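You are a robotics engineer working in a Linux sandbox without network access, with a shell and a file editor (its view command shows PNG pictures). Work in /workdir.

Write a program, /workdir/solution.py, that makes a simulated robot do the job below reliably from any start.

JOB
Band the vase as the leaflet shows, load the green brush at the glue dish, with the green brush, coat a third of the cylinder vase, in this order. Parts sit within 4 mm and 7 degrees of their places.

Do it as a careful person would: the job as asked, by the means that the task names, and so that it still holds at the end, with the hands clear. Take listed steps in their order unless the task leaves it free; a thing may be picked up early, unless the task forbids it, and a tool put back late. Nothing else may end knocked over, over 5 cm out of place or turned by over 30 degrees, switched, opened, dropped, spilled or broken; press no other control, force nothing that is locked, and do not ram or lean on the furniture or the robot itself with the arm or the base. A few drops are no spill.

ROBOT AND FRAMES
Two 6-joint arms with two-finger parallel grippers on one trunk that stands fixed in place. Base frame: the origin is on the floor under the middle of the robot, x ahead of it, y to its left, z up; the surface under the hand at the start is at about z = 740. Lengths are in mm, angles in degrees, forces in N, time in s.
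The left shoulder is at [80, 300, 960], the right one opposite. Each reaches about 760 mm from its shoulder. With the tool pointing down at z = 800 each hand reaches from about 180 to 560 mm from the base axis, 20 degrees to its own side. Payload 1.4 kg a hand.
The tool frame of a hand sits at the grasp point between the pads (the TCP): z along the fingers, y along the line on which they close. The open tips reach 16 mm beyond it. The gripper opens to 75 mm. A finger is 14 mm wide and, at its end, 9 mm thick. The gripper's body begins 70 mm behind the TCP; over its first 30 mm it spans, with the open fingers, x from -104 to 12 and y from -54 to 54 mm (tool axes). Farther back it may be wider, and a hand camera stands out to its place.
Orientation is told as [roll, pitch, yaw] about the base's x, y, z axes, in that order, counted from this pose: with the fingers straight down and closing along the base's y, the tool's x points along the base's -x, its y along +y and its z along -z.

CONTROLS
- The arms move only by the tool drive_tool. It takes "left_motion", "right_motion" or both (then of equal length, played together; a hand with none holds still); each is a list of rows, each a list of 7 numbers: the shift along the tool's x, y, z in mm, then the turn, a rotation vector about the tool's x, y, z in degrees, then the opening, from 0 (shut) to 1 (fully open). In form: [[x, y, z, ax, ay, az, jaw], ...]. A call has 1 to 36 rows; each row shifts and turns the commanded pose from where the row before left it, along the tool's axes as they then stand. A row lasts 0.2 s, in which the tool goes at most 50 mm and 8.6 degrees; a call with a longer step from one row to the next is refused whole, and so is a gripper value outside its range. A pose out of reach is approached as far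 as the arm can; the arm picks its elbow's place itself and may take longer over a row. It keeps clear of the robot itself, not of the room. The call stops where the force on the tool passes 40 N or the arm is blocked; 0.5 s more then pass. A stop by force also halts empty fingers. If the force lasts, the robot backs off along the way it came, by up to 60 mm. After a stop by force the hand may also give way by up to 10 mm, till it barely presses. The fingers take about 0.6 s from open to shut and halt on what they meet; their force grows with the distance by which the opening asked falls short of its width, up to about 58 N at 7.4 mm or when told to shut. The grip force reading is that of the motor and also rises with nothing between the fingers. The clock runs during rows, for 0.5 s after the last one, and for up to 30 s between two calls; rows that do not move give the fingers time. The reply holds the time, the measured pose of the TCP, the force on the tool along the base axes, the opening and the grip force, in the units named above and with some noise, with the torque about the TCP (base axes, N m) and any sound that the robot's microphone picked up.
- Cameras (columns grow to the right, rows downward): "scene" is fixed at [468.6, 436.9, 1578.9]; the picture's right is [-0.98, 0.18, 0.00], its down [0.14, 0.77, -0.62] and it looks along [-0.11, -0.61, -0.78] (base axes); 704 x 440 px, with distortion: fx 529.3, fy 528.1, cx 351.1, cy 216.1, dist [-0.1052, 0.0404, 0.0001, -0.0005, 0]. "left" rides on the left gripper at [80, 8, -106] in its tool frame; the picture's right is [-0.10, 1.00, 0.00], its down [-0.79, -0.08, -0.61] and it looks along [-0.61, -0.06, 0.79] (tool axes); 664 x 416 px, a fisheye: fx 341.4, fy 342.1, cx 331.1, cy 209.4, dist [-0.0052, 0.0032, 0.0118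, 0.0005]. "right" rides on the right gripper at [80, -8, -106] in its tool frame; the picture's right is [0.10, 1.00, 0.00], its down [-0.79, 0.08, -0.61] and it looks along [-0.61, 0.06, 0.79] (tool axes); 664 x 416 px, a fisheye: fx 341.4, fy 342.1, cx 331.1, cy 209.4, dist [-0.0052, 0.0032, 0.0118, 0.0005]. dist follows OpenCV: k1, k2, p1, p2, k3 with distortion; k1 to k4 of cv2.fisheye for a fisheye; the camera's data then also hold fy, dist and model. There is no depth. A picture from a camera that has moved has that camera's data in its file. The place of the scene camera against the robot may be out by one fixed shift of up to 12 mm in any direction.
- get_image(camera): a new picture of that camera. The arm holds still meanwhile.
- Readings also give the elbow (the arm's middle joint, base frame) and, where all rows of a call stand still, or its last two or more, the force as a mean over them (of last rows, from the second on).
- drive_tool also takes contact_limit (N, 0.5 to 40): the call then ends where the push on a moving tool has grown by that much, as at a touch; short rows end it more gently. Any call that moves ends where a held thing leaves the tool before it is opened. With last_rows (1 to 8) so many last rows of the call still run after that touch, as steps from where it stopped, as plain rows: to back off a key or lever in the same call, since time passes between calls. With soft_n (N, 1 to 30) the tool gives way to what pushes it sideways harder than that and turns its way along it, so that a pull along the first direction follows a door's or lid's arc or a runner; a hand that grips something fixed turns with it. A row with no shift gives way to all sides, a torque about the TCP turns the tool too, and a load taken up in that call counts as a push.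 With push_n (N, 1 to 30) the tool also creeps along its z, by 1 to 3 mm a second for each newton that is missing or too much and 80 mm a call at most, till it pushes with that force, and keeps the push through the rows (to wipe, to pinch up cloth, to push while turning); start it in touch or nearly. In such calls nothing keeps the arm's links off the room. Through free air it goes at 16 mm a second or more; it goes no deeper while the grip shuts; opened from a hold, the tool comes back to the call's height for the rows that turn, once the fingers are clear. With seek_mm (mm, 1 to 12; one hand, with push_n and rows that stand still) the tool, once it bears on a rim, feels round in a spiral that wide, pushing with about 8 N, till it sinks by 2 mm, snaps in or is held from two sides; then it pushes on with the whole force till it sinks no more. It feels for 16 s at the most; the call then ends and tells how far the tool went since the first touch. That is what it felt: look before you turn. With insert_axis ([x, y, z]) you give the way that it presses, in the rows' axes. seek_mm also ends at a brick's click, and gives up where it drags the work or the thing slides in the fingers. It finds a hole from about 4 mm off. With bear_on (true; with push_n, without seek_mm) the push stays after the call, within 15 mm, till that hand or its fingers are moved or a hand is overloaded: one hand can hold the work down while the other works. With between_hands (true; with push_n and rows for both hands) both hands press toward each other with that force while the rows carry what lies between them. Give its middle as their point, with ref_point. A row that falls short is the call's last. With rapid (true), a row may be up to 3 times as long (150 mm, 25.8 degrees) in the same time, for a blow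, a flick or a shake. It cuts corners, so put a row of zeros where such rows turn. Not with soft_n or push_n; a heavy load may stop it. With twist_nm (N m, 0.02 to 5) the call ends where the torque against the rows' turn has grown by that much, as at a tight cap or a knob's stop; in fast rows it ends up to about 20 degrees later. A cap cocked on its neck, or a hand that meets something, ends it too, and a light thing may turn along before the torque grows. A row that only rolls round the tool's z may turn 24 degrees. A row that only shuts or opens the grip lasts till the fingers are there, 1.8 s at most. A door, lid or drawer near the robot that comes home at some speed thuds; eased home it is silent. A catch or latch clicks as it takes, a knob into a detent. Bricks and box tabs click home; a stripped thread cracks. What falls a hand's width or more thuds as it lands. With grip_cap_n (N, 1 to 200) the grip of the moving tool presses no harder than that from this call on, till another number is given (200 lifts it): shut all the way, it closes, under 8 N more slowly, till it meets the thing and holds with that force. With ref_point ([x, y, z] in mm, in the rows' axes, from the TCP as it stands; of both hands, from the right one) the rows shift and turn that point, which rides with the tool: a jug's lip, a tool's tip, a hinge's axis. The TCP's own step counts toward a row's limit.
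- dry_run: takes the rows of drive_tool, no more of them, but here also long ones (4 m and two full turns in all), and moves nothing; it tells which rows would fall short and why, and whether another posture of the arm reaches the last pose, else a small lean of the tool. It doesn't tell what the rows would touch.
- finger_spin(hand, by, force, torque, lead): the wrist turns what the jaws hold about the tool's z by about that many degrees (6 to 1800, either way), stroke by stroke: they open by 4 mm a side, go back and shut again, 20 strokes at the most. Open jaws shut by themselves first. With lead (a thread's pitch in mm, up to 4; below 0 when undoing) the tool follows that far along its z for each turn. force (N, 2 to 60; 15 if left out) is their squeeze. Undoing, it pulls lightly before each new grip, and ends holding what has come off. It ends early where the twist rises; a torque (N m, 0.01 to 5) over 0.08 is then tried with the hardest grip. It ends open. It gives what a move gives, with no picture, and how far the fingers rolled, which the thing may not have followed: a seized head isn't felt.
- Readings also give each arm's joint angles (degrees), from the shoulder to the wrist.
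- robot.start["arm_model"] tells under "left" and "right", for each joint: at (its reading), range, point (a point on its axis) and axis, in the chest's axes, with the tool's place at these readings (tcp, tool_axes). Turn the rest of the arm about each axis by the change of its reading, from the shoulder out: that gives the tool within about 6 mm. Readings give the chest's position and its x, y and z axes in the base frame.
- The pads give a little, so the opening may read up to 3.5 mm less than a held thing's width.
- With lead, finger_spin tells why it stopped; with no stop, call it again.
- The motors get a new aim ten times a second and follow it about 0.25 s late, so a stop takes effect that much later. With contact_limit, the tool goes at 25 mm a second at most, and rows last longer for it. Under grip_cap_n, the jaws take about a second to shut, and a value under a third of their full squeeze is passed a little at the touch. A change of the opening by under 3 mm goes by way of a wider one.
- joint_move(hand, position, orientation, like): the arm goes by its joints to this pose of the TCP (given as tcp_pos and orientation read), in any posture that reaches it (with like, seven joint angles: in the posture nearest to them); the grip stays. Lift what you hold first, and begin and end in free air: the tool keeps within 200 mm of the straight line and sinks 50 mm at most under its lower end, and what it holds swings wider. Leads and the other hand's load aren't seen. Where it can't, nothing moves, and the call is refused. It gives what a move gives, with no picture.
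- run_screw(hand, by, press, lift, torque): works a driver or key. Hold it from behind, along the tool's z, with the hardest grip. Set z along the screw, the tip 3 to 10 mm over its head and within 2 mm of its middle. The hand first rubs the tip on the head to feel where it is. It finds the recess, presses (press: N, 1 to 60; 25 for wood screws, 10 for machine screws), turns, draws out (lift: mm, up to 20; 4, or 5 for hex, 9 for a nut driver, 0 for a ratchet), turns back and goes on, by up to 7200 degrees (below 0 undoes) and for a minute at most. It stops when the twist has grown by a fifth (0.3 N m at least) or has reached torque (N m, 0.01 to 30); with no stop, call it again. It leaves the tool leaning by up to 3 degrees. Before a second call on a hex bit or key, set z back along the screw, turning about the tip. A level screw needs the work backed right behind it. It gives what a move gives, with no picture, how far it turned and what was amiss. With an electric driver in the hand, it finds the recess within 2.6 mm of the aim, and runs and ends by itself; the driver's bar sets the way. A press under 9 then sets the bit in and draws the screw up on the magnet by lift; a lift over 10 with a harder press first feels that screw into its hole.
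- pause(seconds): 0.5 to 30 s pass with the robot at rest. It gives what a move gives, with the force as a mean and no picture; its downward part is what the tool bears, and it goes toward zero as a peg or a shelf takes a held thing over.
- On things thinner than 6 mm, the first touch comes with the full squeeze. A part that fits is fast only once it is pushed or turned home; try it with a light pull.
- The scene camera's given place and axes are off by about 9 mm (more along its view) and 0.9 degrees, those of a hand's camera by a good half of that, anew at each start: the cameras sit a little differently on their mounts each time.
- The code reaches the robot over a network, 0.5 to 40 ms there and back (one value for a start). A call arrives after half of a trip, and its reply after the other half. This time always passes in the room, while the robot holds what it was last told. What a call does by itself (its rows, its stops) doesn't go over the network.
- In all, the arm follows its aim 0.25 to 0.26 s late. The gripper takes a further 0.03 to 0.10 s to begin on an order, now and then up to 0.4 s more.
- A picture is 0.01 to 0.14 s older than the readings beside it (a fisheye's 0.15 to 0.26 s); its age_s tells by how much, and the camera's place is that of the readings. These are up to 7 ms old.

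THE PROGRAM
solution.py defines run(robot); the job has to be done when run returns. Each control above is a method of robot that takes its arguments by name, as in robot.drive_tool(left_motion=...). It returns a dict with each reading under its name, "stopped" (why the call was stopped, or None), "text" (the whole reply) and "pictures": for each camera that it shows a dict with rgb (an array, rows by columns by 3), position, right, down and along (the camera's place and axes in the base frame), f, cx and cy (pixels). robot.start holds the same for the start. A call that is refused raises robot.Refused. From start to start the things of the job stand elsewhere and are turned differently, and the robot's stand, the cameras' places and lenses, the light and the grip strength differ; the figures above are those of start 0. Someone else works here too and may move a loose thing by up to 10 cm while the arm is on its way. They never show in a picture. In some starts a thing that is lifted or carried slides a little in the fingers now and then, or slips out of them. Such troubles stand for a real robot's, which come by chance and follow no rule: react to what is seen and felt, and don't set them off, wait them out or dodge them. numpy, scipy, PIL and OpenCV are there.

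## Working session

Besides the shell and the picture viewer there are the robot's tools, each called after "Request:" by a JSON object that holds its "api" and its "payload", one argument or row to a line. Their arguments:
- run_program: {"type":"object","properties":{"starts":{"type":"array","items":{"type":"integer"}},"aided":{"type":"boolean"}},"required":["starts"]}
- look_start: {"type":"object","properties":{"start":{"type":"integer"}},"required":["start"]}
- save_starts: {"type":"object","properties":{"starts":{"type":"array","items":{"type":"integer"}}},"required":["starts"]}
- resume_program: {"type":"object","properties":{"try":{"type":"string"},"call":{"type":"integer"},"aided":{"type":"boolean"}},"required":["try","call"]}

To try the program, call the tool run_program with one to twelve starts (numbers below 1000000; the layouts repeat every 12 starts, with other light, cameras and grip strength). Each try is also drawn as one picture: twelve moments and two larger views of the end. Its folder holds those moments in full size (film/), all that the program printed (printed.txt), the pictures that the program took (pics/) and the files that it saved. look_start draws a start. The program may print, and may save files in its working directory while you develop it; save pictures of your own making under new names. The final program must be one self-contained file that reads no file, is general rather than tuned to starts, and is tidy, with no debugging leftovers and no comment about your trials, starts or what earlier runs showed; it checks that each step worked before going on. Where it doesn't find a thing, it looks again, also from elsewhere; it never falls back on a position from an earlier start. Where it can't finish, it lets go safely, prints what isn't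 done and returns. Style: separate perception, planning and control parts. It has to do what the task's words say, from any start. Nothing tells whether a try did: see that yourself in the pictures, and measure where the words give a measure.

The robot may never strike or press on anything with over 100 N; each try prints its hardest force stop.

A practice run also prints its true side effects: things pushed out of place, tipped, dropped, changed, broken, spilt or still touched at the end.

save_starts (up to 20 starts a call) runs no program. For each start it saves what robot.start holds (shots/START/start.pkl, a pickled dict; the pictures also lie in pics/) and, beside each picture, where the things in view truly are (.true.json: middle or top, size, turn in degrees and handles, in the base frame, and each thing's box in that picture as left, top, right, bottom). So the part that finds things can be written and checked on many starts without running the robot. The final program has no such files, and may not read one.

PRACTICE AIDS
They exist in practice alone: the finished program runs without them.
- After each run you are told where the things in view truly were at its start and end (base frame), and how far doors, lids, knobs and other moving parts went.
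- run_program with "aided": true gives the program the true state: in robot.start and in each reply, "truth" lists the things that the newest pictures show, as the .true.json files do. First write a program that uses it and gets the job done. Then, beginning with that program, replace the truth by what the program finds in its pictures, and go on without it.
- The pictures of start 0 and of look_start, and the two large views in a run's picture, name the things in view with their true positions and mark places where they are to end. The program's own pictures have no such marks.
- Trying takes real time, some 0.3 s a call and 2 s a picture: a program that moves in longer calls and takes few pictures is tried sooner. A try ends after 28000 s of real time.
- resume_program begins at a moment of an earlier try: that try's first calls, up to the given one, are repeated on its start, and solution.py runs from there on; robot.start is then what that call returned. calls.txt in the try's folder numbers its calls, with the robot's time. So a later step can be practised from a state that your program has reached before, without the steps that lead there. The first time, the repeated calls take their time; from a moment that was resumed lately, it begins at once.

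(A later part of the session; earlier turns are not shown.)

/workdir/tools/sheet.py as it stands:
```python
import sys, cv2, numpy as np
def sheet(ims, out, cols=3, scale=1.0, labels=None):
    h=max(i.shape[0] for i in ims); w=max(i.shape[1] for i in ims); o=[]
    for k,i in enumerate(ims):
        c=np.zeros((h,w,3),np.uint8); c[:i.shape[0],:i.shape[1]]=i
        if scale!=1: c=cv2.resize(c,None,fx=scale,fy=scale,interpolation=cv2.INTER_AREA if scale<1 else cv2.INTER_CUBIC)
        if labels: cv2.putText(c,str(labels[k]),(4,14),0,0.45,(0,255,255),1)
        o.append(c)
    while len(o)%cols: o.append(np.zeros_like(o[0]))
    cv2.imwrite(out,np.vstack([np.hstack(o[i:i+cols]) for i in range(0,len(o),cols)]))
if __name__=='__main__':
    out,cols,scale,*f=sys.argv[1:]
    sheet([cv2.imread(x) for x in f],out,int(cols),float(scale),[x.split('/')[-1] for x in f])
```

```bash
cd /workdir; cat src/70_assembly.py src/90_run.py exp/debug.py
```

```text
# ======================================================================================
# The job: finding the things and putting the vase together
# ======================================================================================

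LAST_GAP, FIRST_DEPTH = 10.0, 9.0


class Builder(Worker):
    """Finds things, takes them and seats them."""

    def begin(self):
        """Learn how the cameras sit, clear the view and find the board roughly."""
        pictures = self.robot.start["pictures"]
        for hand, arm in self.arms.items():
            self.calibration.find_mount(View(pictures[hand]), arm.posture)
        views = [self.view_of(picture, camera) for camera, picture in pictures.items()]
        for hand in HANDS:
            self.slide(hand, parking_pose(hand), 200)
        self.calibration.expect_board(views + [self.look("scene")])

    def locate(self):
        """Look around, round by round, until no thing is missing."""
        views = []
        for looks in lookouts(self.calibration.board, self.scene.last_seen(self.missing())):
            for hand, point, distance, elevation in looks:
                self.park(OTHER[hand])
                views.append(self.look_at(hand, point, distance, elevation))
            self.park(hand)
            views = [view for view in views if view is not None] + [self.look("scene")]
            if not self.calibration.board_settled or sum(map(self.calibration.revise, views)) < 2:
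                self.calibration.settle_board(views)
                for view in views:
                    self.calibration.revise(view)
            self.scene.find(views, self.missing())
            if not self.missing():
                return
        raise Setback("the " + " and the ".join(kind.name for kind in self.missing()) + " cannot be found")

    def confirm(self, views, kind):
        if not self.scene.confirm(views, kind):
            raise Setback(f"the {kind.name} is not where it was")

    def take(self, kind, grasp, **options):
        """Come up to a thing, looking on the way, grip it, lift it and see how it sits in the fingers."""
        hand, arm = grasp.hand, self.arms[grasp.hand]
        def aim():
            return self.scene.places[kind] @ inverse(grasp.in_hand)
        self.park(OTHER[hand])
        arm.grip(grasp.opening)
        self.go(hand, backed_off(aim(), grasp.stand_off))
        self.confirm([self.look(hand)], kind)
        self.slide(hand, backed_off(aim(), 0.55 * grasp.stand_off), 60)
        self.confirm([self.look(hand)], kind)
        self.reach(hand, aim())
        arm.grip(0)
        place = self.scene.lift(kind)
        if abs(arm.opening - grasp.width) > 3.5:
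            raise Setback(f"the fingers have not closed on the {kind.name}")
        arm.held, arm.grasp, arm.in_hand = kind, grasp, inverse(self.tool(hand)) @ place
        arm.in_hand[:3, 3] -= Y * (local(self.tool(hand), place[:3, 3]) - grasp.in_hand[:3, 3])
        self.slide(hand, shifted(self.tool(hand), LIFT * Z), free=False)
        self.check_grip(hand, **options)

    def check_grip(self, hand, **options):
        arm = self.arms[hand]
        in_hand = self.scene.in_hand([self.look(hand, learn=False)], arm.held, self.tool(hand), arm.in_hand, **options)
        if in_hand is None:
            raise Setback(f"the {arm.held.name} does not sit in the fingers as it should")
        arm.in_hand = in_hand

    def release(self, hand):
        """Open the fingers, and believe the thing to stay where it is."""
        arm = self.arms[hand]
        self.scene.places[arm.held] = self.tool(hand) @ arm.in_hand
        arm.held = None
        arm.grip(arm.grasp.opening)

    def clear_the_table(self):
        for hand in HANDS:
            self.park(hand)

    def holder_of(self, kind):
        return next((hand for hand, arm in self.arms.items() if arm.held is kind), None)

    def fetch(self, kind):
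        """Take a part so that it can be seated, after moving it first if it lies too awkwardly."""
        for moved in (False, True):
            self.clear_the_table()
            grasp = plan_grasp(self.scene, kind, self.scene.places[kind], clasps(kind), self.empty_space)
            if grasp is not None:
                return self.take(kind, grasp)
            if not moved:
                self.move(kind)
        raise Setback(f"no hand can take the {kind.name}")

    def move(self, kind):
        """Stand a round thing on a better place."""
        self.clear_the_table()
        plan = plan_move(self.scene, kind, self.empty_space)
        if plan is None:
            raise Setback(f"no hand can move the {kind.name} to a better place")
        grasp, site = plan
        self.take(kind, grasp)
        self.set_down(grasp.hand, site)

    def set_down(self, hand, site):
        """Stand a held round thing on a level place."""
        arm = self.arms[hand]
        kind = arm.held
        effort, spin = best_arrival(self.empty_space(hand, opening=arm.grasp.opening), arm.in_hand, site, 0)
        if effort == math.inf:
            raise Setback(f"the {kind.name} cannot be set down there")
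        self.go(hand, shifted(spun(site, spin), HOVER * Z) @ inverse(arm.in_hand))
        self.check_grip(hand)
        self.slide(hand, shifted(spun(site, spin), -3 * Z) @ inverse(arm.in_hand), 25, free=False)
        self.release(hand)
        self.scene.places[kind] = self.scene.levelled(self.scene.places[kind])
        self.withdraw(hand, 80)
        self.confirm([self.look(hand)], kind)

    def watch(self, hand, point, tools):
        """Have a hand look at a point from the side, out of the way of some poses of the other hand."""
        space, other = self.space(hand), self.space(OTHER[hand])
        busy = [other.balls_at(joints) for joints in map(other.joints_for, tools) if joints is not None]
        view = self.look_at(hand, point, 230, 20, replace(space, other_arm=np.vstack(busy)))
        if view is None:
            raise Setback(f"the {hand} hand finds no place to watch from")
        return view

    def line_up(self, hand, approach):
        """Bring a held part square over its seat. Gives its foot and the gap that is left."""
        doubt = 4.0
        for _ in range(8):
            measured = approach.measure({camera: self.look(camera, learn=False) for camera in HANDS}, self.tool(hand), doubt)
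            if measured is None:
                raise Setback(f"the {approach.kind.name} and its seat are not both to be seen")
            (offset, lean), doubt = measured, 2.0
            self.arms[hand].in_hand = approach.seen[hand][0]
            part = self.tool(hand) @ self.arms[hand].in_hand
            foot, gap = part[:3, 3], -offset[2]
            downward = self.descent(hand, foot)[1]
            miss = offset - gap * downward
            if length(lean) > 2.0 or length(miss) > 4.0 or not 4 < gap < 18:
                self.slide(hand, nudged(part, np.r_[offset - LAST_GAP * downward, lean]) @ inverse(part) @ self.tool(hand), 25)
            elif length(miss) > 0.6:
                self.nudge(hand, foot, miss)
            else:
                break
        return foot, gap

    def seat(self, kind):
        """Put a part on its base, under the eyes of both hands."""
        if self.holder_of(kind) is None:
            self.fetch(kind)
        hand, seat = self.holder_of(kind), SEATS[kind]
        arm, watcher = self.arms[hand], OTHER[hand]
        mouth, depth = seat_of(self.scene, kind, arm.in_hand)
        effort, spin = best_arrival(self.empty_space(hand, [VASE]), arm.in_hand, mouth, depth)
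        if effort == math.inf:
            raise Setback(f"the {kind.name} cannot be brought to its seat")
        def tool_at(height):
            return spun(self.scene.places[seat.base], spin) @ pose(position=(seat.mouth + height) * Z) @ inverse(arm.in_hand)
        busy = [tool_at(HOVER), tool_at(-depth), backed_off(tool_at(-depth), 80)]
        self.confirm([self.watch(watcher, mouth[:3, 3], busy)], seat.base)
        self.go(hand, tool_at(HOVER))
        self.check_grip(hand)
        approach = Approach(self.scene, kind, arm.in_hand)
        for _ in range(4):
            foot, gap = self.line_up(hand, approach)
            travel = self.lower(hand, foot, gap + FIRST_DEPTH)
            if travel > gap + 4:
                break
            self.lower(hand, foot - travel * Z, -LAST_GAP)
        else:
            raise Setback(f"the {kind.name} does not go into its seat")
        home = depth + (2 if depth >= seat.mouth - seat.rest else 0)
        self.slide(hand, shifted(self.tool(hand), (travel - gap - home) * mouth[:3, 2]), 30, free=False)
        self.release(hand)
        self.withdraw(hand, 85)
        self.inspect_seat(kind, [self.look(hand)], watcher)

    def inspect_seat(self, kind, views, watcher):
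        seat = SEATS[kind]
        view = self.look_at(watcher, carry(self.scene.places[seat.base], (seat.rest + 15) * Z), 240, 25)
        if not self.scene.check_seat(views + [view] * (view is not None), kind):
            raise Setback(f"the {kind.name} does not sit in its place")


# ======================================================================================
# The job: its steps in their order
# ======================================================================================

MOST_SETBACKS = 12


class Job(Builder):
    def steps(self):
        """Each step's name, whether it is done, and what does it."""
        scene = self.scene
        yield "find the things", not self.missing(), self.locate
        tower = scene.tower()
        yield "stand the pedestal within reach", VASE in tower or PEDESTAL in tower and is_good_site(scene, scene.places[PEDESTAL]), lambda: self.move(PEDESTAL)
        for kind in SEATS:
            yield f"seat the {kind.name}", kind in tower, lambda kind=kind: self.seat(kind)

    def recover(self):
        """After a setback: note what has left the fingers, and get the hands clear."""
        for hand, arm in self.arms.items():
            arm.wait()
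            if arm.held is not None and abs(arm.opening - arm.grasp.width) > 4.5:
                self.scene.lose(arm.held, self.tool(hand) @ arm.in_hand)
                arm.held = None
            if arm.held is None:
                arm.grip(FULL_OPENING)
                if self.space(hand).clearance(arm.joints) < 20:
                    self.withdraw(hand, 80)

    def work(self):
        setbacks = 0
        while setbacks < MOST_SETBACKS:
            name, action = next(((name, action) for name, done, action in self.steps() if not done), (None, None))
            if action is None:
                break
            try:
                action()
            except Setback as setback:
                setbacks += 1
                print(f"Setback in '{name}': {setback}.")
                self.recover()
        for hand in HANDS:
            self.park(hand)


def run(robot):
    job = Job(robot)
    job.begin()
    job.work()


# ---------------------------------------------------------------- debugging harness
import pickle, copyreg, os, time, functools, traceback
np.set_printoptions(precision=2, suppress=True, linewidth=220)
RESUME = None
class _P(pickle.Pickler):
    def persistent_id(s, o):
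        if isinstance(o, Kind): return 'K' + o.name
        if isinstance(o, Logged): return 'robot'
        if isinstance(o, type) and o.__module__ == Job.__module__: return 'C' + o.__name__
def dump(o, f):
    with open(f, 'wb') as h: _P(h).dump(o)
class Logged:
    def __init__(s, robot): s.robot = robot; s.start = robot.start; s.Refused = robot.Refused; s.count = 0; s.t = 0; s.truth = {}; s.last = robot.start; s.pics = 0
    def __getattr__(s, name):
        def call(**kw):
            r = getattr(s.robot, name)(**kw); s.count += 1; s.t = r.get('time_s', s.t); s.last = r
            for t in r.get('truth') or []: s.truth[t['name']] = t
            if r.get('stopped'): log('STOP', r['stopped'])
            if name == 'drive_tool' and any(w in r.get('text', '') for w in ('thud', 'sound', 'click')): log('SOUND', [l for l in r['text'].splitlines() if 'thud' in l or 'sound' in l])
            return r
        return call
R = None; DEPTH = [0]; SHOTS = []; LOG = open('log.txt', 'w')
def brief(v):
    if isinstance(v, Kind): return v.name
    if isinstance(v, Match): return f'M({brief(v.pose)} s{v.support:.2f} n{v.seen})'
    if isinstance(v, View): return f'V{getattr(v, "n", "")}'
    if isinstance(v, np.ndarray) and v.shape == (4, 4): return f'<{v[0,3]:.1f},{v[1,3]:.1f},{v[2,3]:.1f} t{min(tilt_of(v), 180 - tilt_of(v)):.1f} y{heading(v[:3,0]):.0f}>'
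    if isinstance(v, np.ndarray): return str(v) if v.size <= 8 else f'arr{v.shape}'
    if isinstance(v, float): return f'{v:.2f}'
    if isinstance(v, (list, tuple)): return '(' + ' '.join(map(brief, v[:8])) + ')'
    if isinstance(v, dict): return '{' + ' '.join(f'{brief(k)}:{brief(x)}' for k, x in v.items()) + '}'
    if isinstance(v, (str, int, bool, type(None), np.bool_)): return str(v)
    if isinstance(v, Grasp): return f'Grasp({v.hand} tilt{180 - tilt_of(v.in_hand):.0f} {v.in_hand[:3,3]} off{v.stand_off:.0f} open{v.opening:.0f})'
    return type(v).__name__
def log(*a): print(f'{R.count:4d} {R.t:6.1f} ' + ' ' * DEPTH[0] + ' '.join(map(brief, a)), file=LOG, flush=True)
def trace(owner, name, enter=False, after=None, args=True):
    f = getattr(owner, name) if not isinstance(owner, dict) else owner[name]
    @functools.wraps(f)
    def g(*a, **k):
        shown = [x for x in a if not isinstance(x, (Worker, Scene, Approach, Space))] if args else []
        if enter: log('>', name, *shown)
        DEPTH[0] += 1; t = time.process_time()
        try: r = f(*a, **k)
        finally: DEPTH[0] -= 1
        t = time.process_time() - t
        if not enter or r is not None: log(name, *([] if enter else shown), '=', r, *(after(*a) if after else []), *([f'cpu{t:.1f}'] if t > 1 and not enter else []))
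        return r
    owner.__setitem__(name, g) if isinstance(owner, dict) else setattr(owner, name, g)
def truth_of(*names):
    return [f"{k.split()[0][:4]}:{t['centre']}t{t['tilt']}" for k, t in R.truth.items() if any(n in k for n in names)]
_look = Worker.look
def look(self, camera, learn=True):
    v = _look(self, camera, learn); v.n = len(SHOTS)
    SHOTS.append(dict(n=R.count, cam=camera, pose=v.pose, postures={h: vars(a.posture) for h, a in self.arms.items()}, tools={h: self.tool(h) for h in HANDS}, truth=R.last.get('truth'), label='',
                      places={k.name: p for k, p in self.scene.places.items()}, held={h: (a.held.name, a.in_hand) for h, a in self.arms.items() if a.held}, board=self.calibration.board))
    log('look', camera, v, *(truth_of(*[a.held.name.split()[0] if a.held is not VASE else 'cylinder' for a in self.arms.values() if a.held], 'cylinder', 'pedestal') if R.truth and not learn else []))
    return v
Worker.look = look
_learn = Calibration.learn
def learn(self, view):
    ok = _learn(self, view)
    if not ok: log('  (board not matched)')
    return ok
Calibration.learn = learn
def install():
    for n in ('locate', 'take', 'seat', 'set_down', 'recover', 'line_up', 'watch', 'inspect_seat', 'withdraw', 'release', 'begin') + tuple(globals().get('MORE', ())):
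        if hasattr(Job, n): trace(Job, n, enter=True)
    for n in ('go', 'slide'): trace(Worker, n, after=lambda s, h, T, *a: ['err', difference(s.tool(h), T), 'q', s.arms[h].joints.round()])
    trace(Worker, 'nudge'); trace(Worker, 'lower'); trace(Arm, 'grip', after=lambda s, *a: [s.opening])
    trace(Scene, 'find', after=lambda s, *a: [s.places]); trace(Scene, 'check_seat', after=lambda s, v, k: [s.places.get(k)]); trace(Scene, 'in_hand'); trace(Approach, 'measure')
    trace(Calibration, 'settle_board', after=lambda s, *a: [s.board]); trace(Scene, 'confirm', after=lambda s, v, k, *a: [s.places.get(k)]); trace(Calibration, 'find_mount', after=lambda s, *a: [s.mount_support], args=False)
    g = globals()
    for n in ('search', 'plan_grasp', 'best_arrival', 'find_board') + tuple(g.get('MORE_FUNCTIONS', ())):
        if n != 'best_arrival': trace(g, n, args=False)
    _align_thing = align_thing
    def at(views, kind, *a, **k):
        m = _align_thing(views, kind, *a, **k); log('.', views, kind, m); return m
    g['align_thing'] = at
    _steps = Job.steps
    def steps(self):
        save(self); dump(self, f'state_{R.count}.pkl'); log('== state saved')
        yield from _steps(self)
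    Job.steps = steps
def save(job): pickle.dump((SHOTS, [], job.calibration.__dict__), open('shots.pkl', 'wb'))
def load_job(path):
    class U(pickle.Unpickler):
        def persistent_load(s, p): return R if p == 'robot' else globals()[p[1:]] if p[0] == 'C' else next(k for k in KINDS if k.name == p[1:])
    return U(open(path, 'rb')).load()
_print = print
def run(robot):
    global R, print
    R = Logged(robot); install()
    def print(*a, **k):
        if 'file' not in k: log('PRINT', *a)
        _print(*a, **k)
    job = None
    try:
        if RESUME:
            job = load_job(RESUME); R.count = int(RESUME.split('_')[-1][:-4])
        else:
            job = Job(R); job.begin()
        job.work()
    except Exception:
        log(traceback.format_exc()); _print(traceback.format_exc()[-700:])
    finally:
        if job: save(job); log('END', job.scene.places); _print('sim time', R.t, 'calls', R.count, 'pics', len(SHOTS), 'cpu', round(time.process_time()))
```

```bash
cd /workdir; sed -n 120,260p runs/024_start51/log.txt | cut -c1-230
```

```text
  67  153.5    . (V25) pedestal M(<468.4,54.6,748.3 t1.3 y-0> s0.53 n90)
  67  153.5    . (V26) vase M(<469.4,56.6,819.9 t0.6 y20> s0.86 n42)
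  67  153.5    . (V26) pedestal M(<469.1,54.7,748.4 t0.4 y-0> s0.33 n84)
  67  153.5   measure {left:V25 right:V26} <468.8,55.9,905.4 t35.4 y-140> 2.00 = ([ -2.81  -2.29 -12.15] [ 0.02 -0.2   0.  ])
  67  153.5  line_up = ([469.23  56.53 820.1 ] 12.15)
  68  156.5  lower right [469.23  56.53 820.1 ] 21.15 = 16.14
  69  158.4  lower right [469.23  56.53 803.95] -10.00 = -5.96
  69  158.4  > line_up right
  70  158.4   look left V27 glas:[457.0, 54.0, 780.0]t0 cyli:[459.0, 57.0, 876.0]t1
  71  158.4   look right V28 glas:[457.0, 54.0, 780.0]t0 cyli:[459.0, 57.0, 876.0]t1
  71  158.4    . (V27) vase M(<469.1,55.5,814.5 t1.4 y20> s0.58 n59)
  71  158.4    . (V27) pedestal M(<468.4,54.6,748.2 t1.2 y-0> s0.54 n90)
  71  158.4    . (V28) vase M(<468.4,54.7,809.4 t0.6 y20> s0.76 n42)
  71  158.4    . (V28) pedestal M(<468.6,54.2,748.7 t0.5 y-0> s0.34 n102)
  71  158.4   measure {left:V27 right:V28} <469.0,55.1,895.2 t34.3 y-140> 4.00 = ([ 0.85 -0.36  0.91] [ 0.76 -0.56  0.05])
  72  160.6   slide right <471.1,55.5,906.1 t35.2 y-140> 25 = None err [-0.86  0.05 -4.52 -0.07  0.15 -0.06] q [41. 40. 73. 33. 90. -1.]
  73  160.6   look left V29 glas:[457.0, 54.0, 780.0]t0 cyli:[460.0, 57.0, 883.0]t0
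  74  160.6   look right V30 glas:[457.0, 54.0, 780.0]t0 cyli:[460.0, 57.0, 883.0]t0
  74  160.6    . (V29) vase M(<470.5,56.3,821.0 t0.9 y20> s0.55 n60)
  74  160.6    . (V29) pedestal M(<468.4,54.7,748.6 t1.3 y-0> s0.55 n90)
  74  160.6    . (V30) vase M(<470.2,56.2,816.1 t0.3 y20> s0.88 n42)
  74  160.6    . (V30) pedestal M(<467.9,54.4,749.6 t0.6 y-0> s0.35 n90)
  74  160.6   measure {left:V29 right:V30} <470.2,55.6,901.6 t35.1 y-141> 2.00 = ([-1.06 -0.97 -5.65] [ 0.17 -0.43 -0.01])
  74  160.6  line_up = ([470.25  56.22 816.13] 5.65)
  75  163.2  lower right [470.25  56.22 816.13] 14.65 = 0.60
  76  165.1  lower right [470.25  56.22 815.54] -10.00 = -6.86
  76  165.1  > line_up right
  77  165.1   look left V31 glas:[458.0, 55.0, 780.0]t0 cyli:[462.0, 57.0, 889.0]t0
  78  165.1   look right V32 glas:[458.0, 55.0, 780.0]t0 cyli:[462.0, 57.0, 889.0]t0
  78  165.1    . (V31) vase M(<472.5,57.3,826.8 t0.7 y20> s0.49 n59)
  78  165.1    . (V31) pedestal M(<468.5,54.7,748.5 t1.4 y0> s0.53 n90)
  78  165.1    . (V32) vase M(<472.6,57.2,822.5 t0.7 y20> s0.87 n42)
  78  165.1    . (V32) pedestal M(<466.6,53.1,751.8 t0.8 y-0> s0.34 n80)
  78  165.1   measure {left:V31 right:V32} <472.1,55.9,907.9 t35.7 y-141> 4.00 = ([ -3.55  -1.83 -11.43] [-0.48 -0.13 -0.07])
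  83  182.2   nudge right [472.64  57.18 822.46] [-1.34  0.19  0.  ] = None
  84  182.2   look left V33 glas:[458.0, 55.0, 780.0]t0 cyli:[463.0, 57.0, 891.0]t0
  85  182.2   look right V34 glas:[458.0, 55.0, 780.0]t0 cyli:[463.0, 57.0, 891.0]t0
  85  182.2    . (V33) vase M(<473.1,57.7,828.6 t0.5 y20> s0.52 n59)
  85  182.2    . (V33) pedestal M(<468.4,54.5,748.5 t1.4 y0> s0.56 n90)
  85  182.2    . (V34) vase M(<472.4,57.7,824.0 t0.8 y20> s0.87 n42)
  85  182.2    . (V34) pedestal M(<465.5,53.9,752.7 t1.0 y-0> s0.32 n78)
  85  182.2   measure {left:V33 right:V34} <471.8,56.4,909.2 t35.8 y-141> 2.00 = ([ -6.13  -2.55 -16.15] [-0.74 -0.78 -0.01])
  90  199.3   nudge right [472.48  57.74 823.84] [-3.04  0.27  0.  ] = None
  91  199.3   look left V35 glas:[458.0, 55.0, 780.0]t0 cyli:[460.0, 57.0, 890.0]t1
  92  199.3   look right V36 glas:[458.0, 55.0, 780.0]t0 cyli:[460.0, 57.0, 890.0]t1
  92  199.3    . (V35) vase M(<469.4,58.1,827.6 t0.4 y20> s0.52 n59)
  92  199.3    . (V35) pedestal M(<468.3,54.5,748.5 t1.4 y0> s0.53 n90)
  92  199.3    . (V36) vase M(<468.5,58.1,823.2 t1.1 y20> s0.92 n42)
  92  199.3    . (V36) pedestal M(<465.0,52.7,752.1 t1.1 y-0> s0.33 n80)
  92  199.3   measure {left:V35 right:V36} <469.0,56.4,908.6 t35.4 y-141> 2.00 = ([ -0.75  -2.66 -12.35] [-0.98 -0.87 -0.08])
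  97  216.5   nudge right [468.52  58.07 823.23] [ 1.63 -0.48  0.  ] = None
  98  216.5   look left V37 glas:[458.0, 55.0, 780.0]t0 cyli:[461.0, 57.0, 892.0]t1
  99  216.5   look right V38 glas:[458.0, 55.0, 780.0]t0 cyli:[461.0, 57.0, 892.0]t1
  99  216.5    . (V37) vase M(<471.8,58.2,829.3 t0.9 y20> s0.52 n60)
  99  216.5    . (V37) pedestal M(<468.5,54.6,748.4 t1.3 y-0> s0.54 n90)
  99  216.5    . (V38) vase M(<470.7,58.4,825.1 t1.0 y20> s0.88 n42)
  99  216.5    . (V38) pedestal M(<464.2,52.5,752.8 t1.1 y-0> s0.35 n74)
  99  216.5   measure {left:V37 right:V38} <470.6,56.6,910.4 t35.8 y-141> 2.00 = ([ -3.3   -2.79 -13.98] [-1.12 -0.69 -0.17])
 104  233.7   nudge right [470.66  58.41 825.08] [-0.65 -0.37  0.  ] = None
 105  233.7   look left V39 glas:[458.0, 55.0, 780.0]t0 cyli:[462.0, 57.0, 894.0]t1
 106  233.7   look right V40 glas:[458.0, 55.0, 780.0]t0 cyli:[462.0, 57.0, 894.0]t1
 106  233.7    . (V39) vase M(<472.5,58.4,831.1 t1.0 y20> s0.53 n60)
 106  233.7    . (V39) pedestal M(<468.3,54.8,748.5 t1.4 y0> s0.53 n90)
 106  233.7    . (V40) vase M(<470.8,58.3,826.9 t0.8 y20> s0.88 n42)
 106  233.7    . (V40) pedestal M(<463.5,52.9,752.5 t0.9 y-0> s0.40 n71)
 106  233.7   measure {left:V39 right:V40} <470.4,56.8,912.1 t35.9 y-141> 2.00 = ([ -4.32  -2.61 -15.76] [-1.11 -0.55 -0.25])
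 111  250.8   nudge right [470.8   58.33 826.92] [-1.37  0.09  0.  ] = None
 112  250.8   look left V41 glas:[458.0, 55.0, 780.0]t0 cyli:[460.0, 57.0, 892.0]t1
 113  250.8   look right V42 glas:[458.0, 55.0, 780.0]t0 cyli:[460.0, 57.0, 892.0]t1
 113  250.8    . (V41) vase M(<470.8,58.5,829.7 t1.2 y20> s0.53 n60)
 113  250.8    . (V41) pedestal M(<468.5,54.7,748.3 t1.3 y0> s0.58 n90)
 113  250.8    . (V42) vase M(<469.7,58.1,825.4 t1.2 y20> s0.90 n42)
 113  250.8    . (V42) pedestal M(<464.6,52.3,752.1 t0.8 y-0> s0.38 n74)
 113  250.8   measure {left:V41 right:V42} <469.9,56.1,910.6 t35.8 y-141> 2.00 = ([ -2.15  -2.99 -14.7 ] [-1.35 -0.82 -0.2 ])
 118  268.0   nudge right [469.66  58.07 825.41] [ 0.65 -0.44  0.  ] = None
 119  268.0   look left V43 glas:[458.0, 55.0, 780.0]t0 cyli:[460.0, 55.0, 891.0]t0
 120  268.0   look right V44 glas:[458.0, 55.0, 780.0]t0 cyli:[460.0, 55.0, 891.0]t0
 120  268.0    . (V43) vase M(<470.2,56.3,827.9 t1.0 y20> s0.52 n59)
 120  268.0    . (V43) pedestal M(<468.5,54.8,748.3 t1.4 y0> s0.52 n90)
 120  268.0    . (V44) vase M(<469.3,56.0,823.9 t0.8 y20> s0.85 n42)
 120  268.0    . (V44) pedestal M(<464.5,52.6,752.5 t1.1 y-0> s0.30 n81)
 120  268.0   measure {left:V43 right:V44} <469.5,54.5,909.1 t35.5 y-141> 2.00 = ([ -3.12  -0.98 -15.55] [-1.3  -1.82 -0.01])
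 121  270.0   slide right <465.6,57.2,903.5 t36.0 y-139> 25 = None err [ 1.11  0.41 -1.45  0.61 -0.06  0.04] q [43. 39. 76. 30. 92. -1.]
 122  270.0   look left V45 glas:[458.0, 55.0, 780.0]t0 cyli:[458.0, 58.0, 884.0]t2
 123  270.0   look right V46 glas:[458.0, 55.0, 780.0]t0 cyli:[458.0, 58.0, 884.0]t2
 123  270.0    . (V45) vase M(<470.5,58.2,821.6 t2.2 y20> s0.58 n58)
 123  270.0    . (V45) pedestal M(<468.4,54.8,748.4 t1.4 y0> s0.53 n90)
 123  270.0    . (V46) vase M(<469.6,58.3,816.5 t1.9 y20> s0.85 n42)
 123  270.0    . (V46) pedestal M(<466.4,54.2,749.8 t1.0 y-0> s0.33 n87)
 123  270.0   measure {left:V45 right:V46} <466.7,57.6,902.1 t36.5 y-139> 2.00 = ([-1.31 -2.58 -6.25] [-0.24  1.37 -0.09])
 128  287.2   nudge right [469.59  58.34 816.52] [-0.07 -1.4   0.  ] = None
 128  287.2  line_up = ([469.59  58.34 816.52] 6.25)
 129  289.3  lower right [469.59  58.34 816.52] 15.25 = 13.16
 130  290.8  slide right <465.4,56.7,880.7 t35.0 y-139> 30 = None err [ 0.43  0.24  8.56  0.02 -0.15 -0.04] q [43. 40. 76. 29. 92. -1.]
 130  290.8  > release right
 131  291.9   grip Arm 75.00 = None 75.00
 131  291.9  > withdraw right 85
 134  295.6    (board not matched)
 134  295.6  look right V47
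 134  295.6  > inspect_seat vase (V47) left
 136  299.1   look left V48
 136  299.1    . (V47 V48) vase M(<468.3,54.4,802.6 t0.5 y-0> s0.70 n147)
 136  299.1    . (V47 V48) vase M(<468.3,54.4,802.6 t0.5 y-0> s0.69 n151)
 136  299.1    . (V47 V48) vase M(<467.9,54.1,812.5 t0.1 y-0> s0.52 n168)
 136  299.1   check_seat (V47 V48) vase = False <468.3,54.4,802.6 t0.5 y-0>
 136  299.1 PRINT Setback in 'seat the vase': the vase does not sit in its place.
 136  299.1 > recover
 138  301.3  grip Arm 75.00 = None 75.10
 140  303.2  grip Arm 75.00 = None 75.00
 140  303.2  > withdraw right 80
 142  306.8 == state saved
 142  306.8 > seat vase
 143  310.4  go left <275.0,320.0,985.0 t0.0 y180> = None err [ 0.57  2.42 -1.02  0.11 -0.13  0.17] q [  4.  -2. 107.  78.  88.   2.]
 144  313.7  go right <275.0,-320.0,985.0 t0.0 y180> = None err [ 3.06  0.09 -4.19  0.23 -0.67  0.12] q [ -4.  -3. 108.  75.  90.  -7.]
 144  313.7  plan_grasp = Grasp(left tilt25 [36.23  0.   81.98] off100 open75)
 144  313.7  > take vase Grasp(left tilt25 [36.23  0.   81.98] off100 open75)
 145  315.2   grip Arm 75.00 = None 75.10
 146  318.3   go left <429.1,75.4,982.7 t25.1 y150> = None err [-3.02  1.37 -2.89  0.06  0.67 -0.1 ] q [-32.  22.  79.  56.  88.  -4.]
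 147  318.3   look left V49
 147  318.3   confirm (V49) vase = True <469.5,54.1,799.5 t0.8 y-0>
 148  320.5   slide left <446.6,68.1,938.6 t25.7 y150> 60 = None err [-0.03 -1.01 -0.04  0.02  0.38 -0.01] q [-32.  27.  82.  48.  89.  -3.]
 149  320.5   look left V50
 149  320.5   confirm (V50) vase = True <468.6,54.9,799.1 t0.2 y-0>
 150  323.4   slide left <466.8,55.8,888.7 t25.1 y150> 40.00 = None err [ 1.38 -0.97  1.59 -0.25 -0.27  0.17] q [-32.  34.  82.  40.  88.  -3.]
 151  324.8   slide left <466.8,55.8,888.7 t25.1 y150> 20.00 = None err [ 1.24 -0.99  1.61 -0.25 -0.28  0.17] q [-32.  34.  82.  40.  88.  -3.]
 152  325.9   grip Arm 0 = None 49.20
 153  327.9   slide left <468.1,54.7,925.3 t25.5 y150> = None err [ 2.89 -1.62  1.53 -0.33 -0.45  0.02] q [-32.  33.  76.  48.  88.  -3.]
 154  327.9   look left V51 glas:[458.0, 55.0, 780.0]t0 cyli:[461.0, 53.0, 907.0]t0
 154  327.9    . (V51) vase M(<471.4,52.1,837.6 t0.3 y-0> s0.82 n42)
 154  327.9   in_hand (V51) vase <471.0,53.1,926.9 t26.0 y150> <39.0,0.0,82.5 t25.4 y148> = <38.4,-0.7,80.6 t26.2 y147>
 154  327.9  > watch right [467.25  54.03 812.86] (<466.5,53.8,924.2 t25.9 y150> <466.5,54.2,888.2 t25.9 y150> <435.9,71.0,960.1 t25.9 y150>)
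 156  331.9   look right V52
 156  331.9  watch = V52
 156  331.9  confirm (V52) pedestal = True <468.6,54.9,747.6 t0.6 y-0>
 157  333.9  go left <469.5,55.3,922.9 t25.7 y150> = None err [ 1.24 -1.57  1.12 -0.15 -0.28  0.05] q [-32.  33.  76.  47.  88.  -3.]
 158  333.9  look left V53 glas:[458.0, 55.0, 780.0]t0 cyli:[461.0, 53.0, 904.0]t1
 158  333.9   . (V53) vase M(<471.0,53.0,835.0 t0.6 y-0> s0.84 n42)
 158  333.9  in_hand (V53) vase <470.8,53.7,924.0 t26.0 y150> <38.4,-0.7,80.6 t26.2 y147> = <38.5,-0.7,80.3 t26.6 y147>
 158  333.9  > line_up left
 159  333.9   look left V54 glas:[458.0, 55.0, 780.0]t0 cyli:[461.0, 53.0, 904.0]t1
 160  333.9   look right V55 glas:[458.0, 55.0, 780.0]t0 cyli:[461.0, 53.0, 904.0]t1
```

```bash
cd /workdir; cat tools/show.py tools/dev.py; ls runs/024_start5*
```

```text
# show.py RUN out.png scale size  n[:what] ...   : views with the believed outlines (red) and the true ones (green), cropped around a thing
exec(open('/workdir/tools/dev.py').read())
KN = dict(pedestal=PEDESTAL, vase=VASE, wide=WIDE_BAND, lipped=LIPPED_BAND, brush=BRUSH, dish=DISH)
def views_of(run, wanted):
    folder = glob.glob(f'/workdir/runs/{run}*')[0]; shots = pickle.load(open(folder + '/shots.pkl', 'rb'))[0]; ns = {shots[k]['n'] for k in wanted}
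    vs, C = load_run(folder, lambda s: s['n'] in ns); by = {v.shot['n']: v for v in vs}
    out = [by[shots[k]['n']] for k in wanted]
    for v in out:
        v.places = {k: v.shot['places'][k.name] for k in KINDS if k.name in v.shot['places']}
        for h, (n, H) in v.shot['held'].items(): v.places[next(k for k in KINDS if k.name == n)] = v.shot['tools'][h] @ H
    return out
if __name__ == '__main__':
    run, out, s, size = sys.argv[1], sys.argv[2], int(sys.argv[3]), int(sys.argv[4]); tiles = []
    specs = [a.split(':') for a in sys.argv[5:]]
    for v, sp in zip(views_of(run, [int(a[0]) for a in specs]), specs):
        im = canvas(v, s)
        if len(sp) < 4 or sp[3] != 'raw':
            for k, P in v.places.items():
                if k is not LEAFLET: draw(im, v, shape_among([k], v.places), P, s, (0, 0, 255), 0.8)
        if len(sp) > 1: im = around(im, v, carry(v.places[KN[sp[1]]], (float(sp[2]) if len(sp) > 2 else 0) * (X if sp[1] == 'brush' else Z)), s, size)
        im = im.copy(); cv2.putText(im, f'V{sp[0]} {v.cam}', (4, 16), 0, 0.55, (0, 255, 255), 1); tiles.append(im)
    cols = max(1, min(len(tiles), 1500 // tiles[0].shape[1])); H, W = max(t.shape[0] for t in tiles), max(t.shape[1] for t in tiles)
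    tiles = [cv2.copyMakeBorder(t, 0, H - t.shape[0], 0, W - t.shape[1], 0) for t in tiles]; tiles += [tiles[0] * 0] * (-len(tiles) % cols)
    cv2.imwrite(out, np.vstack([np.hstack(tiles[k:k + cols]) for k in range(0, len(tiles), cols)]))
import glob, pickle, json, sys, time, os
for f in sorted(glob.glob('/workdir/src/*.py')): exec(compile(open(f).read(), f, 'exec'))
sys.path.insert(0, '/workdir/tools')
from sheet import sheet
np.set_printoptions(precision=2, suppress=True, linewidth=200)
def load_start(i): return pickle.load(open(f'/workdir/shots/{i}/start.pkl', 'rb'))
def start_truth(i):
    th = {}
    for c in ['scene', 'left', 'right']:
        for k in range(i % 12, 32, 12):
            for t in json.load(open(f'/workdir/shots/{k}/pics/000_{c}.true.json'))['things']: th[t['name']] = t
    return th
def canvas(view, s=2, gamma=0.8, mask=False):
    im = (255 * np.clip(view.rgb / 1.15, 0, 1) ** gamma).astype(np.uint8)[..., ::-1].copy()
    if mask: im[view.free * view.open_to < 9000] = (im[view.free * view.open_to < 9000] * [1, 0.6, 1]).astype(np.uint8)
    return cv2.resize(im, None, fx=s, fy=s, interpolation=cv2.INTER_CUBIC)
def dots(im, px, s=2, col=(0, 0, 255), r=1):
    for u in px:
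        if abs(u).max() < 3000: cv2.circle(im, tuple(np.round(((u + 0.5) * s - 0.5) * 8).astype(int)), int(r * 8), col, -1, cv2.LINE_AA, 3)
def draw(im, view, shape, frame, s=2, col=(0, 0, 255), r=1):
    P = carry(frame, shape(local(frame, view.eye)).points); dots(im, view.project(P)[view.sees(P)], s, col, r)
def around(im, view, point, s=2, size=90):
    u = np.round(view.project(point) * s).astype(int); p = cv2.copyMakeBorder(im, size * s, size * s, size * s, size * s, 0)
    u = np.clip(u, 0, [im.shape[1], im.shape[0]]); return p[u[1]:u[1] + 2 * size * s, u[0]:u[0] + 2 * size * s]
def fit_mount(view, hand, opening):
    view.pose = nominal_mount(hand); T = transport(view.eye, np.zeros(3))
    m = align([view], finger_shape(hand, opening), pose(), T @ np.diag(np.square([4.5, 3.5, 5, .3, .05, .3])) @ T.T, 800)
    view.pose = view.given
    return inverse(m.pose) @ nominal_mount(hand), m.support
def mask_hand(view, hand, mount, opening):
    tool = view.pose @ inverse(mount)
    for hull in gripper_hulls(hand, opening): view.hide(carry(tool, hull))
def fit_params(make, p, groups, sig, rounds=4, width=(2, 1.2, 0.8, 0.7, 0.7, 0.7, 0.7, 0.7)):
    """make(p)->shape; groups: list of [views, pose, spread]; joint fit of shape parameters."""
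    p = np.array(p, float); p0 = p.copy(); n = len(p); sig = np.broadcast_to(sig, n)
    for it in range(rounds):
        H = np.diag(1 / sig ** 2.); bb = (p0 - p) / sig ** 2; sup = []; poses = []
        for views, guess, spread in groups:
            cov = np.diag(np.square(spread)) if np.ndim(spread) == 1 else spread
            m = align(views, make(p), guess, cov, 100); sup.append(m.support); poses.append(m.pose); A = []; y = []
            for v in views:
                eye = local(m.pose, v.eye); out = make(p)(eye); pts, px, nr = out.in_view(v, m.pose); vis = v.sees(pts)
                if vis.sum() < 3: continue
                J, pl, su = edges_near(v, out, m.pose, np.zeros((6, 6))); vote = su * np.exp(-.5 * (pl / width[it]) ** 2); j = vote.argmax(1); w = np.sqrt(vote.max(1)); r = pl[np.arange(len(j)), j]
                try: Jp = np.stack([((v.project(carry(m.pose, make(p + 1e-4 * e)(eye).points)) - px) * nr).sum(1)[vis] / 1e-4 for e in np.eye(n)], 1)
                except ValueError: continue
                A.append(np.c_[Jp, J] * w[:, None]); y.append(r * w)
            if not A: continue
            A = np.vstack(A); y = np.concatenate(y); N = A.T @ A / .6 ** 2; b = A.T @ y / .6 ** 2; P = np.linalg.inv(cov + 1e-6 * np.eye(6)); N[n:, n:] += P; b[n:] -= P @ difference(m.pose, guess)
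            K = N[:n, n:] @ np.linalg.inv(N[n:, n:]); H += N[:n, :n] - K @ N[n:, :n]; bb += b[:n] - K @ b[n:]
        p = p + np.linalg.solve(H, bb); print(it, 'support', np.percentile(sup, [0, 10, 50, 90]), p)
    return p, poses

NAMES = dict(pedestal='pedestal', vase='cylinder vase', wide='wide', lipped='lipped', brush='green brush', dish='dish', leaflet='leaflet', board='project board')
def pick_truth(truths, n):
    return next((t for k, t in truths.items() if NAMES[n] in k), None)
def load_pic(path):
    p = json.load(open(path[:-4] + '.json')); p['rgb'] = cv2.imread(path)[..., ::-1]; return p
def load_run(folder, only=None):
    """views of a rig run, with poses, masks and the truth restated in the run's own gauge"""
    shots, log, cal = pickle.load(open(folder + '/shots.pkl', 'rb')); C = Calibration(); vars(C).update(cal)
    files = sorted(f for f in glob.glob(folder + '/pics/*.png') if not os.path.basename(f).startswith('000_'))[-len(shots):]
    truths = {}; out = []
    for s in shots[::-1]:
        for t in s['truth'] or []: truths[t['name']] = t
    for s, f in zip(shots, files):
        for t in s['truth'] or []: truths[t['name']] = t
        if only and not only(s): continue
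        v = View(load_pic(f)); v.pose = s['pose']; v.shot = s; v.label = s['label']; v.cam = s['cam']; v.file = f; v.truths = dict(truths); v.cal = C; v.posture = None if s['cam'] == 'scene' else Posture(**s['postures'][s['cam']])
        for h in HANDS:
            P = Posture(**s['postures'][h])
            if h == s['cam']:
                for hull in gripper_hulls(h, P.opening): v.hide(carry(s['tools'][h], hull))
            else: v.hide_behind_balls(body_balls(C.frames(h, P.joints), hand_balls(h, P.opening)))
        v.hide_behind_boxes(TRUNK[:3])
        out.append(v)
    return out, C
def true_pose(v, n):
    """upright pose of a thing's centre in the gauge of the run"""
    B = pick_truth(v.truths, 'board'); t = pick_truth(v.truths, n)
    G = v.cal.board @ inverse(flat_pose(*B['centre'][:2], BOARD_Z, B['yaw']))
    return G @ flat_pose(*t['centre'], t['yaw']), t['tilt']
runs/024_start51:
calls.txt
film
film.png
log.txt
pics
printed.txt
shots.pkl
solution.py
state_14.pkl
state_142.pkl
state_189.pkl
state_210.pkl
state_218.pkl
state_223.pkl
state_228.pkl
state_233.pkl
state_238.pkl
state_243.pkl
state_248.pkl
state_253.pkl
state_258.pkl
state_3.pkl

runs/024_start54:
calls.txt
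film
film.png
log.txt
pics
printed.txt
shots.pkl
solution.py
state_121.pkl
state_14.pkl
state_3.pkl
state_44.pkl
state_77.pkl

runs/024_start57:
calls.txt
film
film.png
log.txt
pics
printed.txt
shots.pkl
solution.py
state_111.pkl
state_14.pkl
state_142.pkl
state_3.pkl
state_76.pkl

runs/024_start58:
calls.txt
film
film.png
log.txt
pics
printed.txt
shots.pkl
solution.py
state_102.pkl
state_14.pkl
state_140.pkl
state_29.pkl
state_3.pkl
state_69.pkl
```

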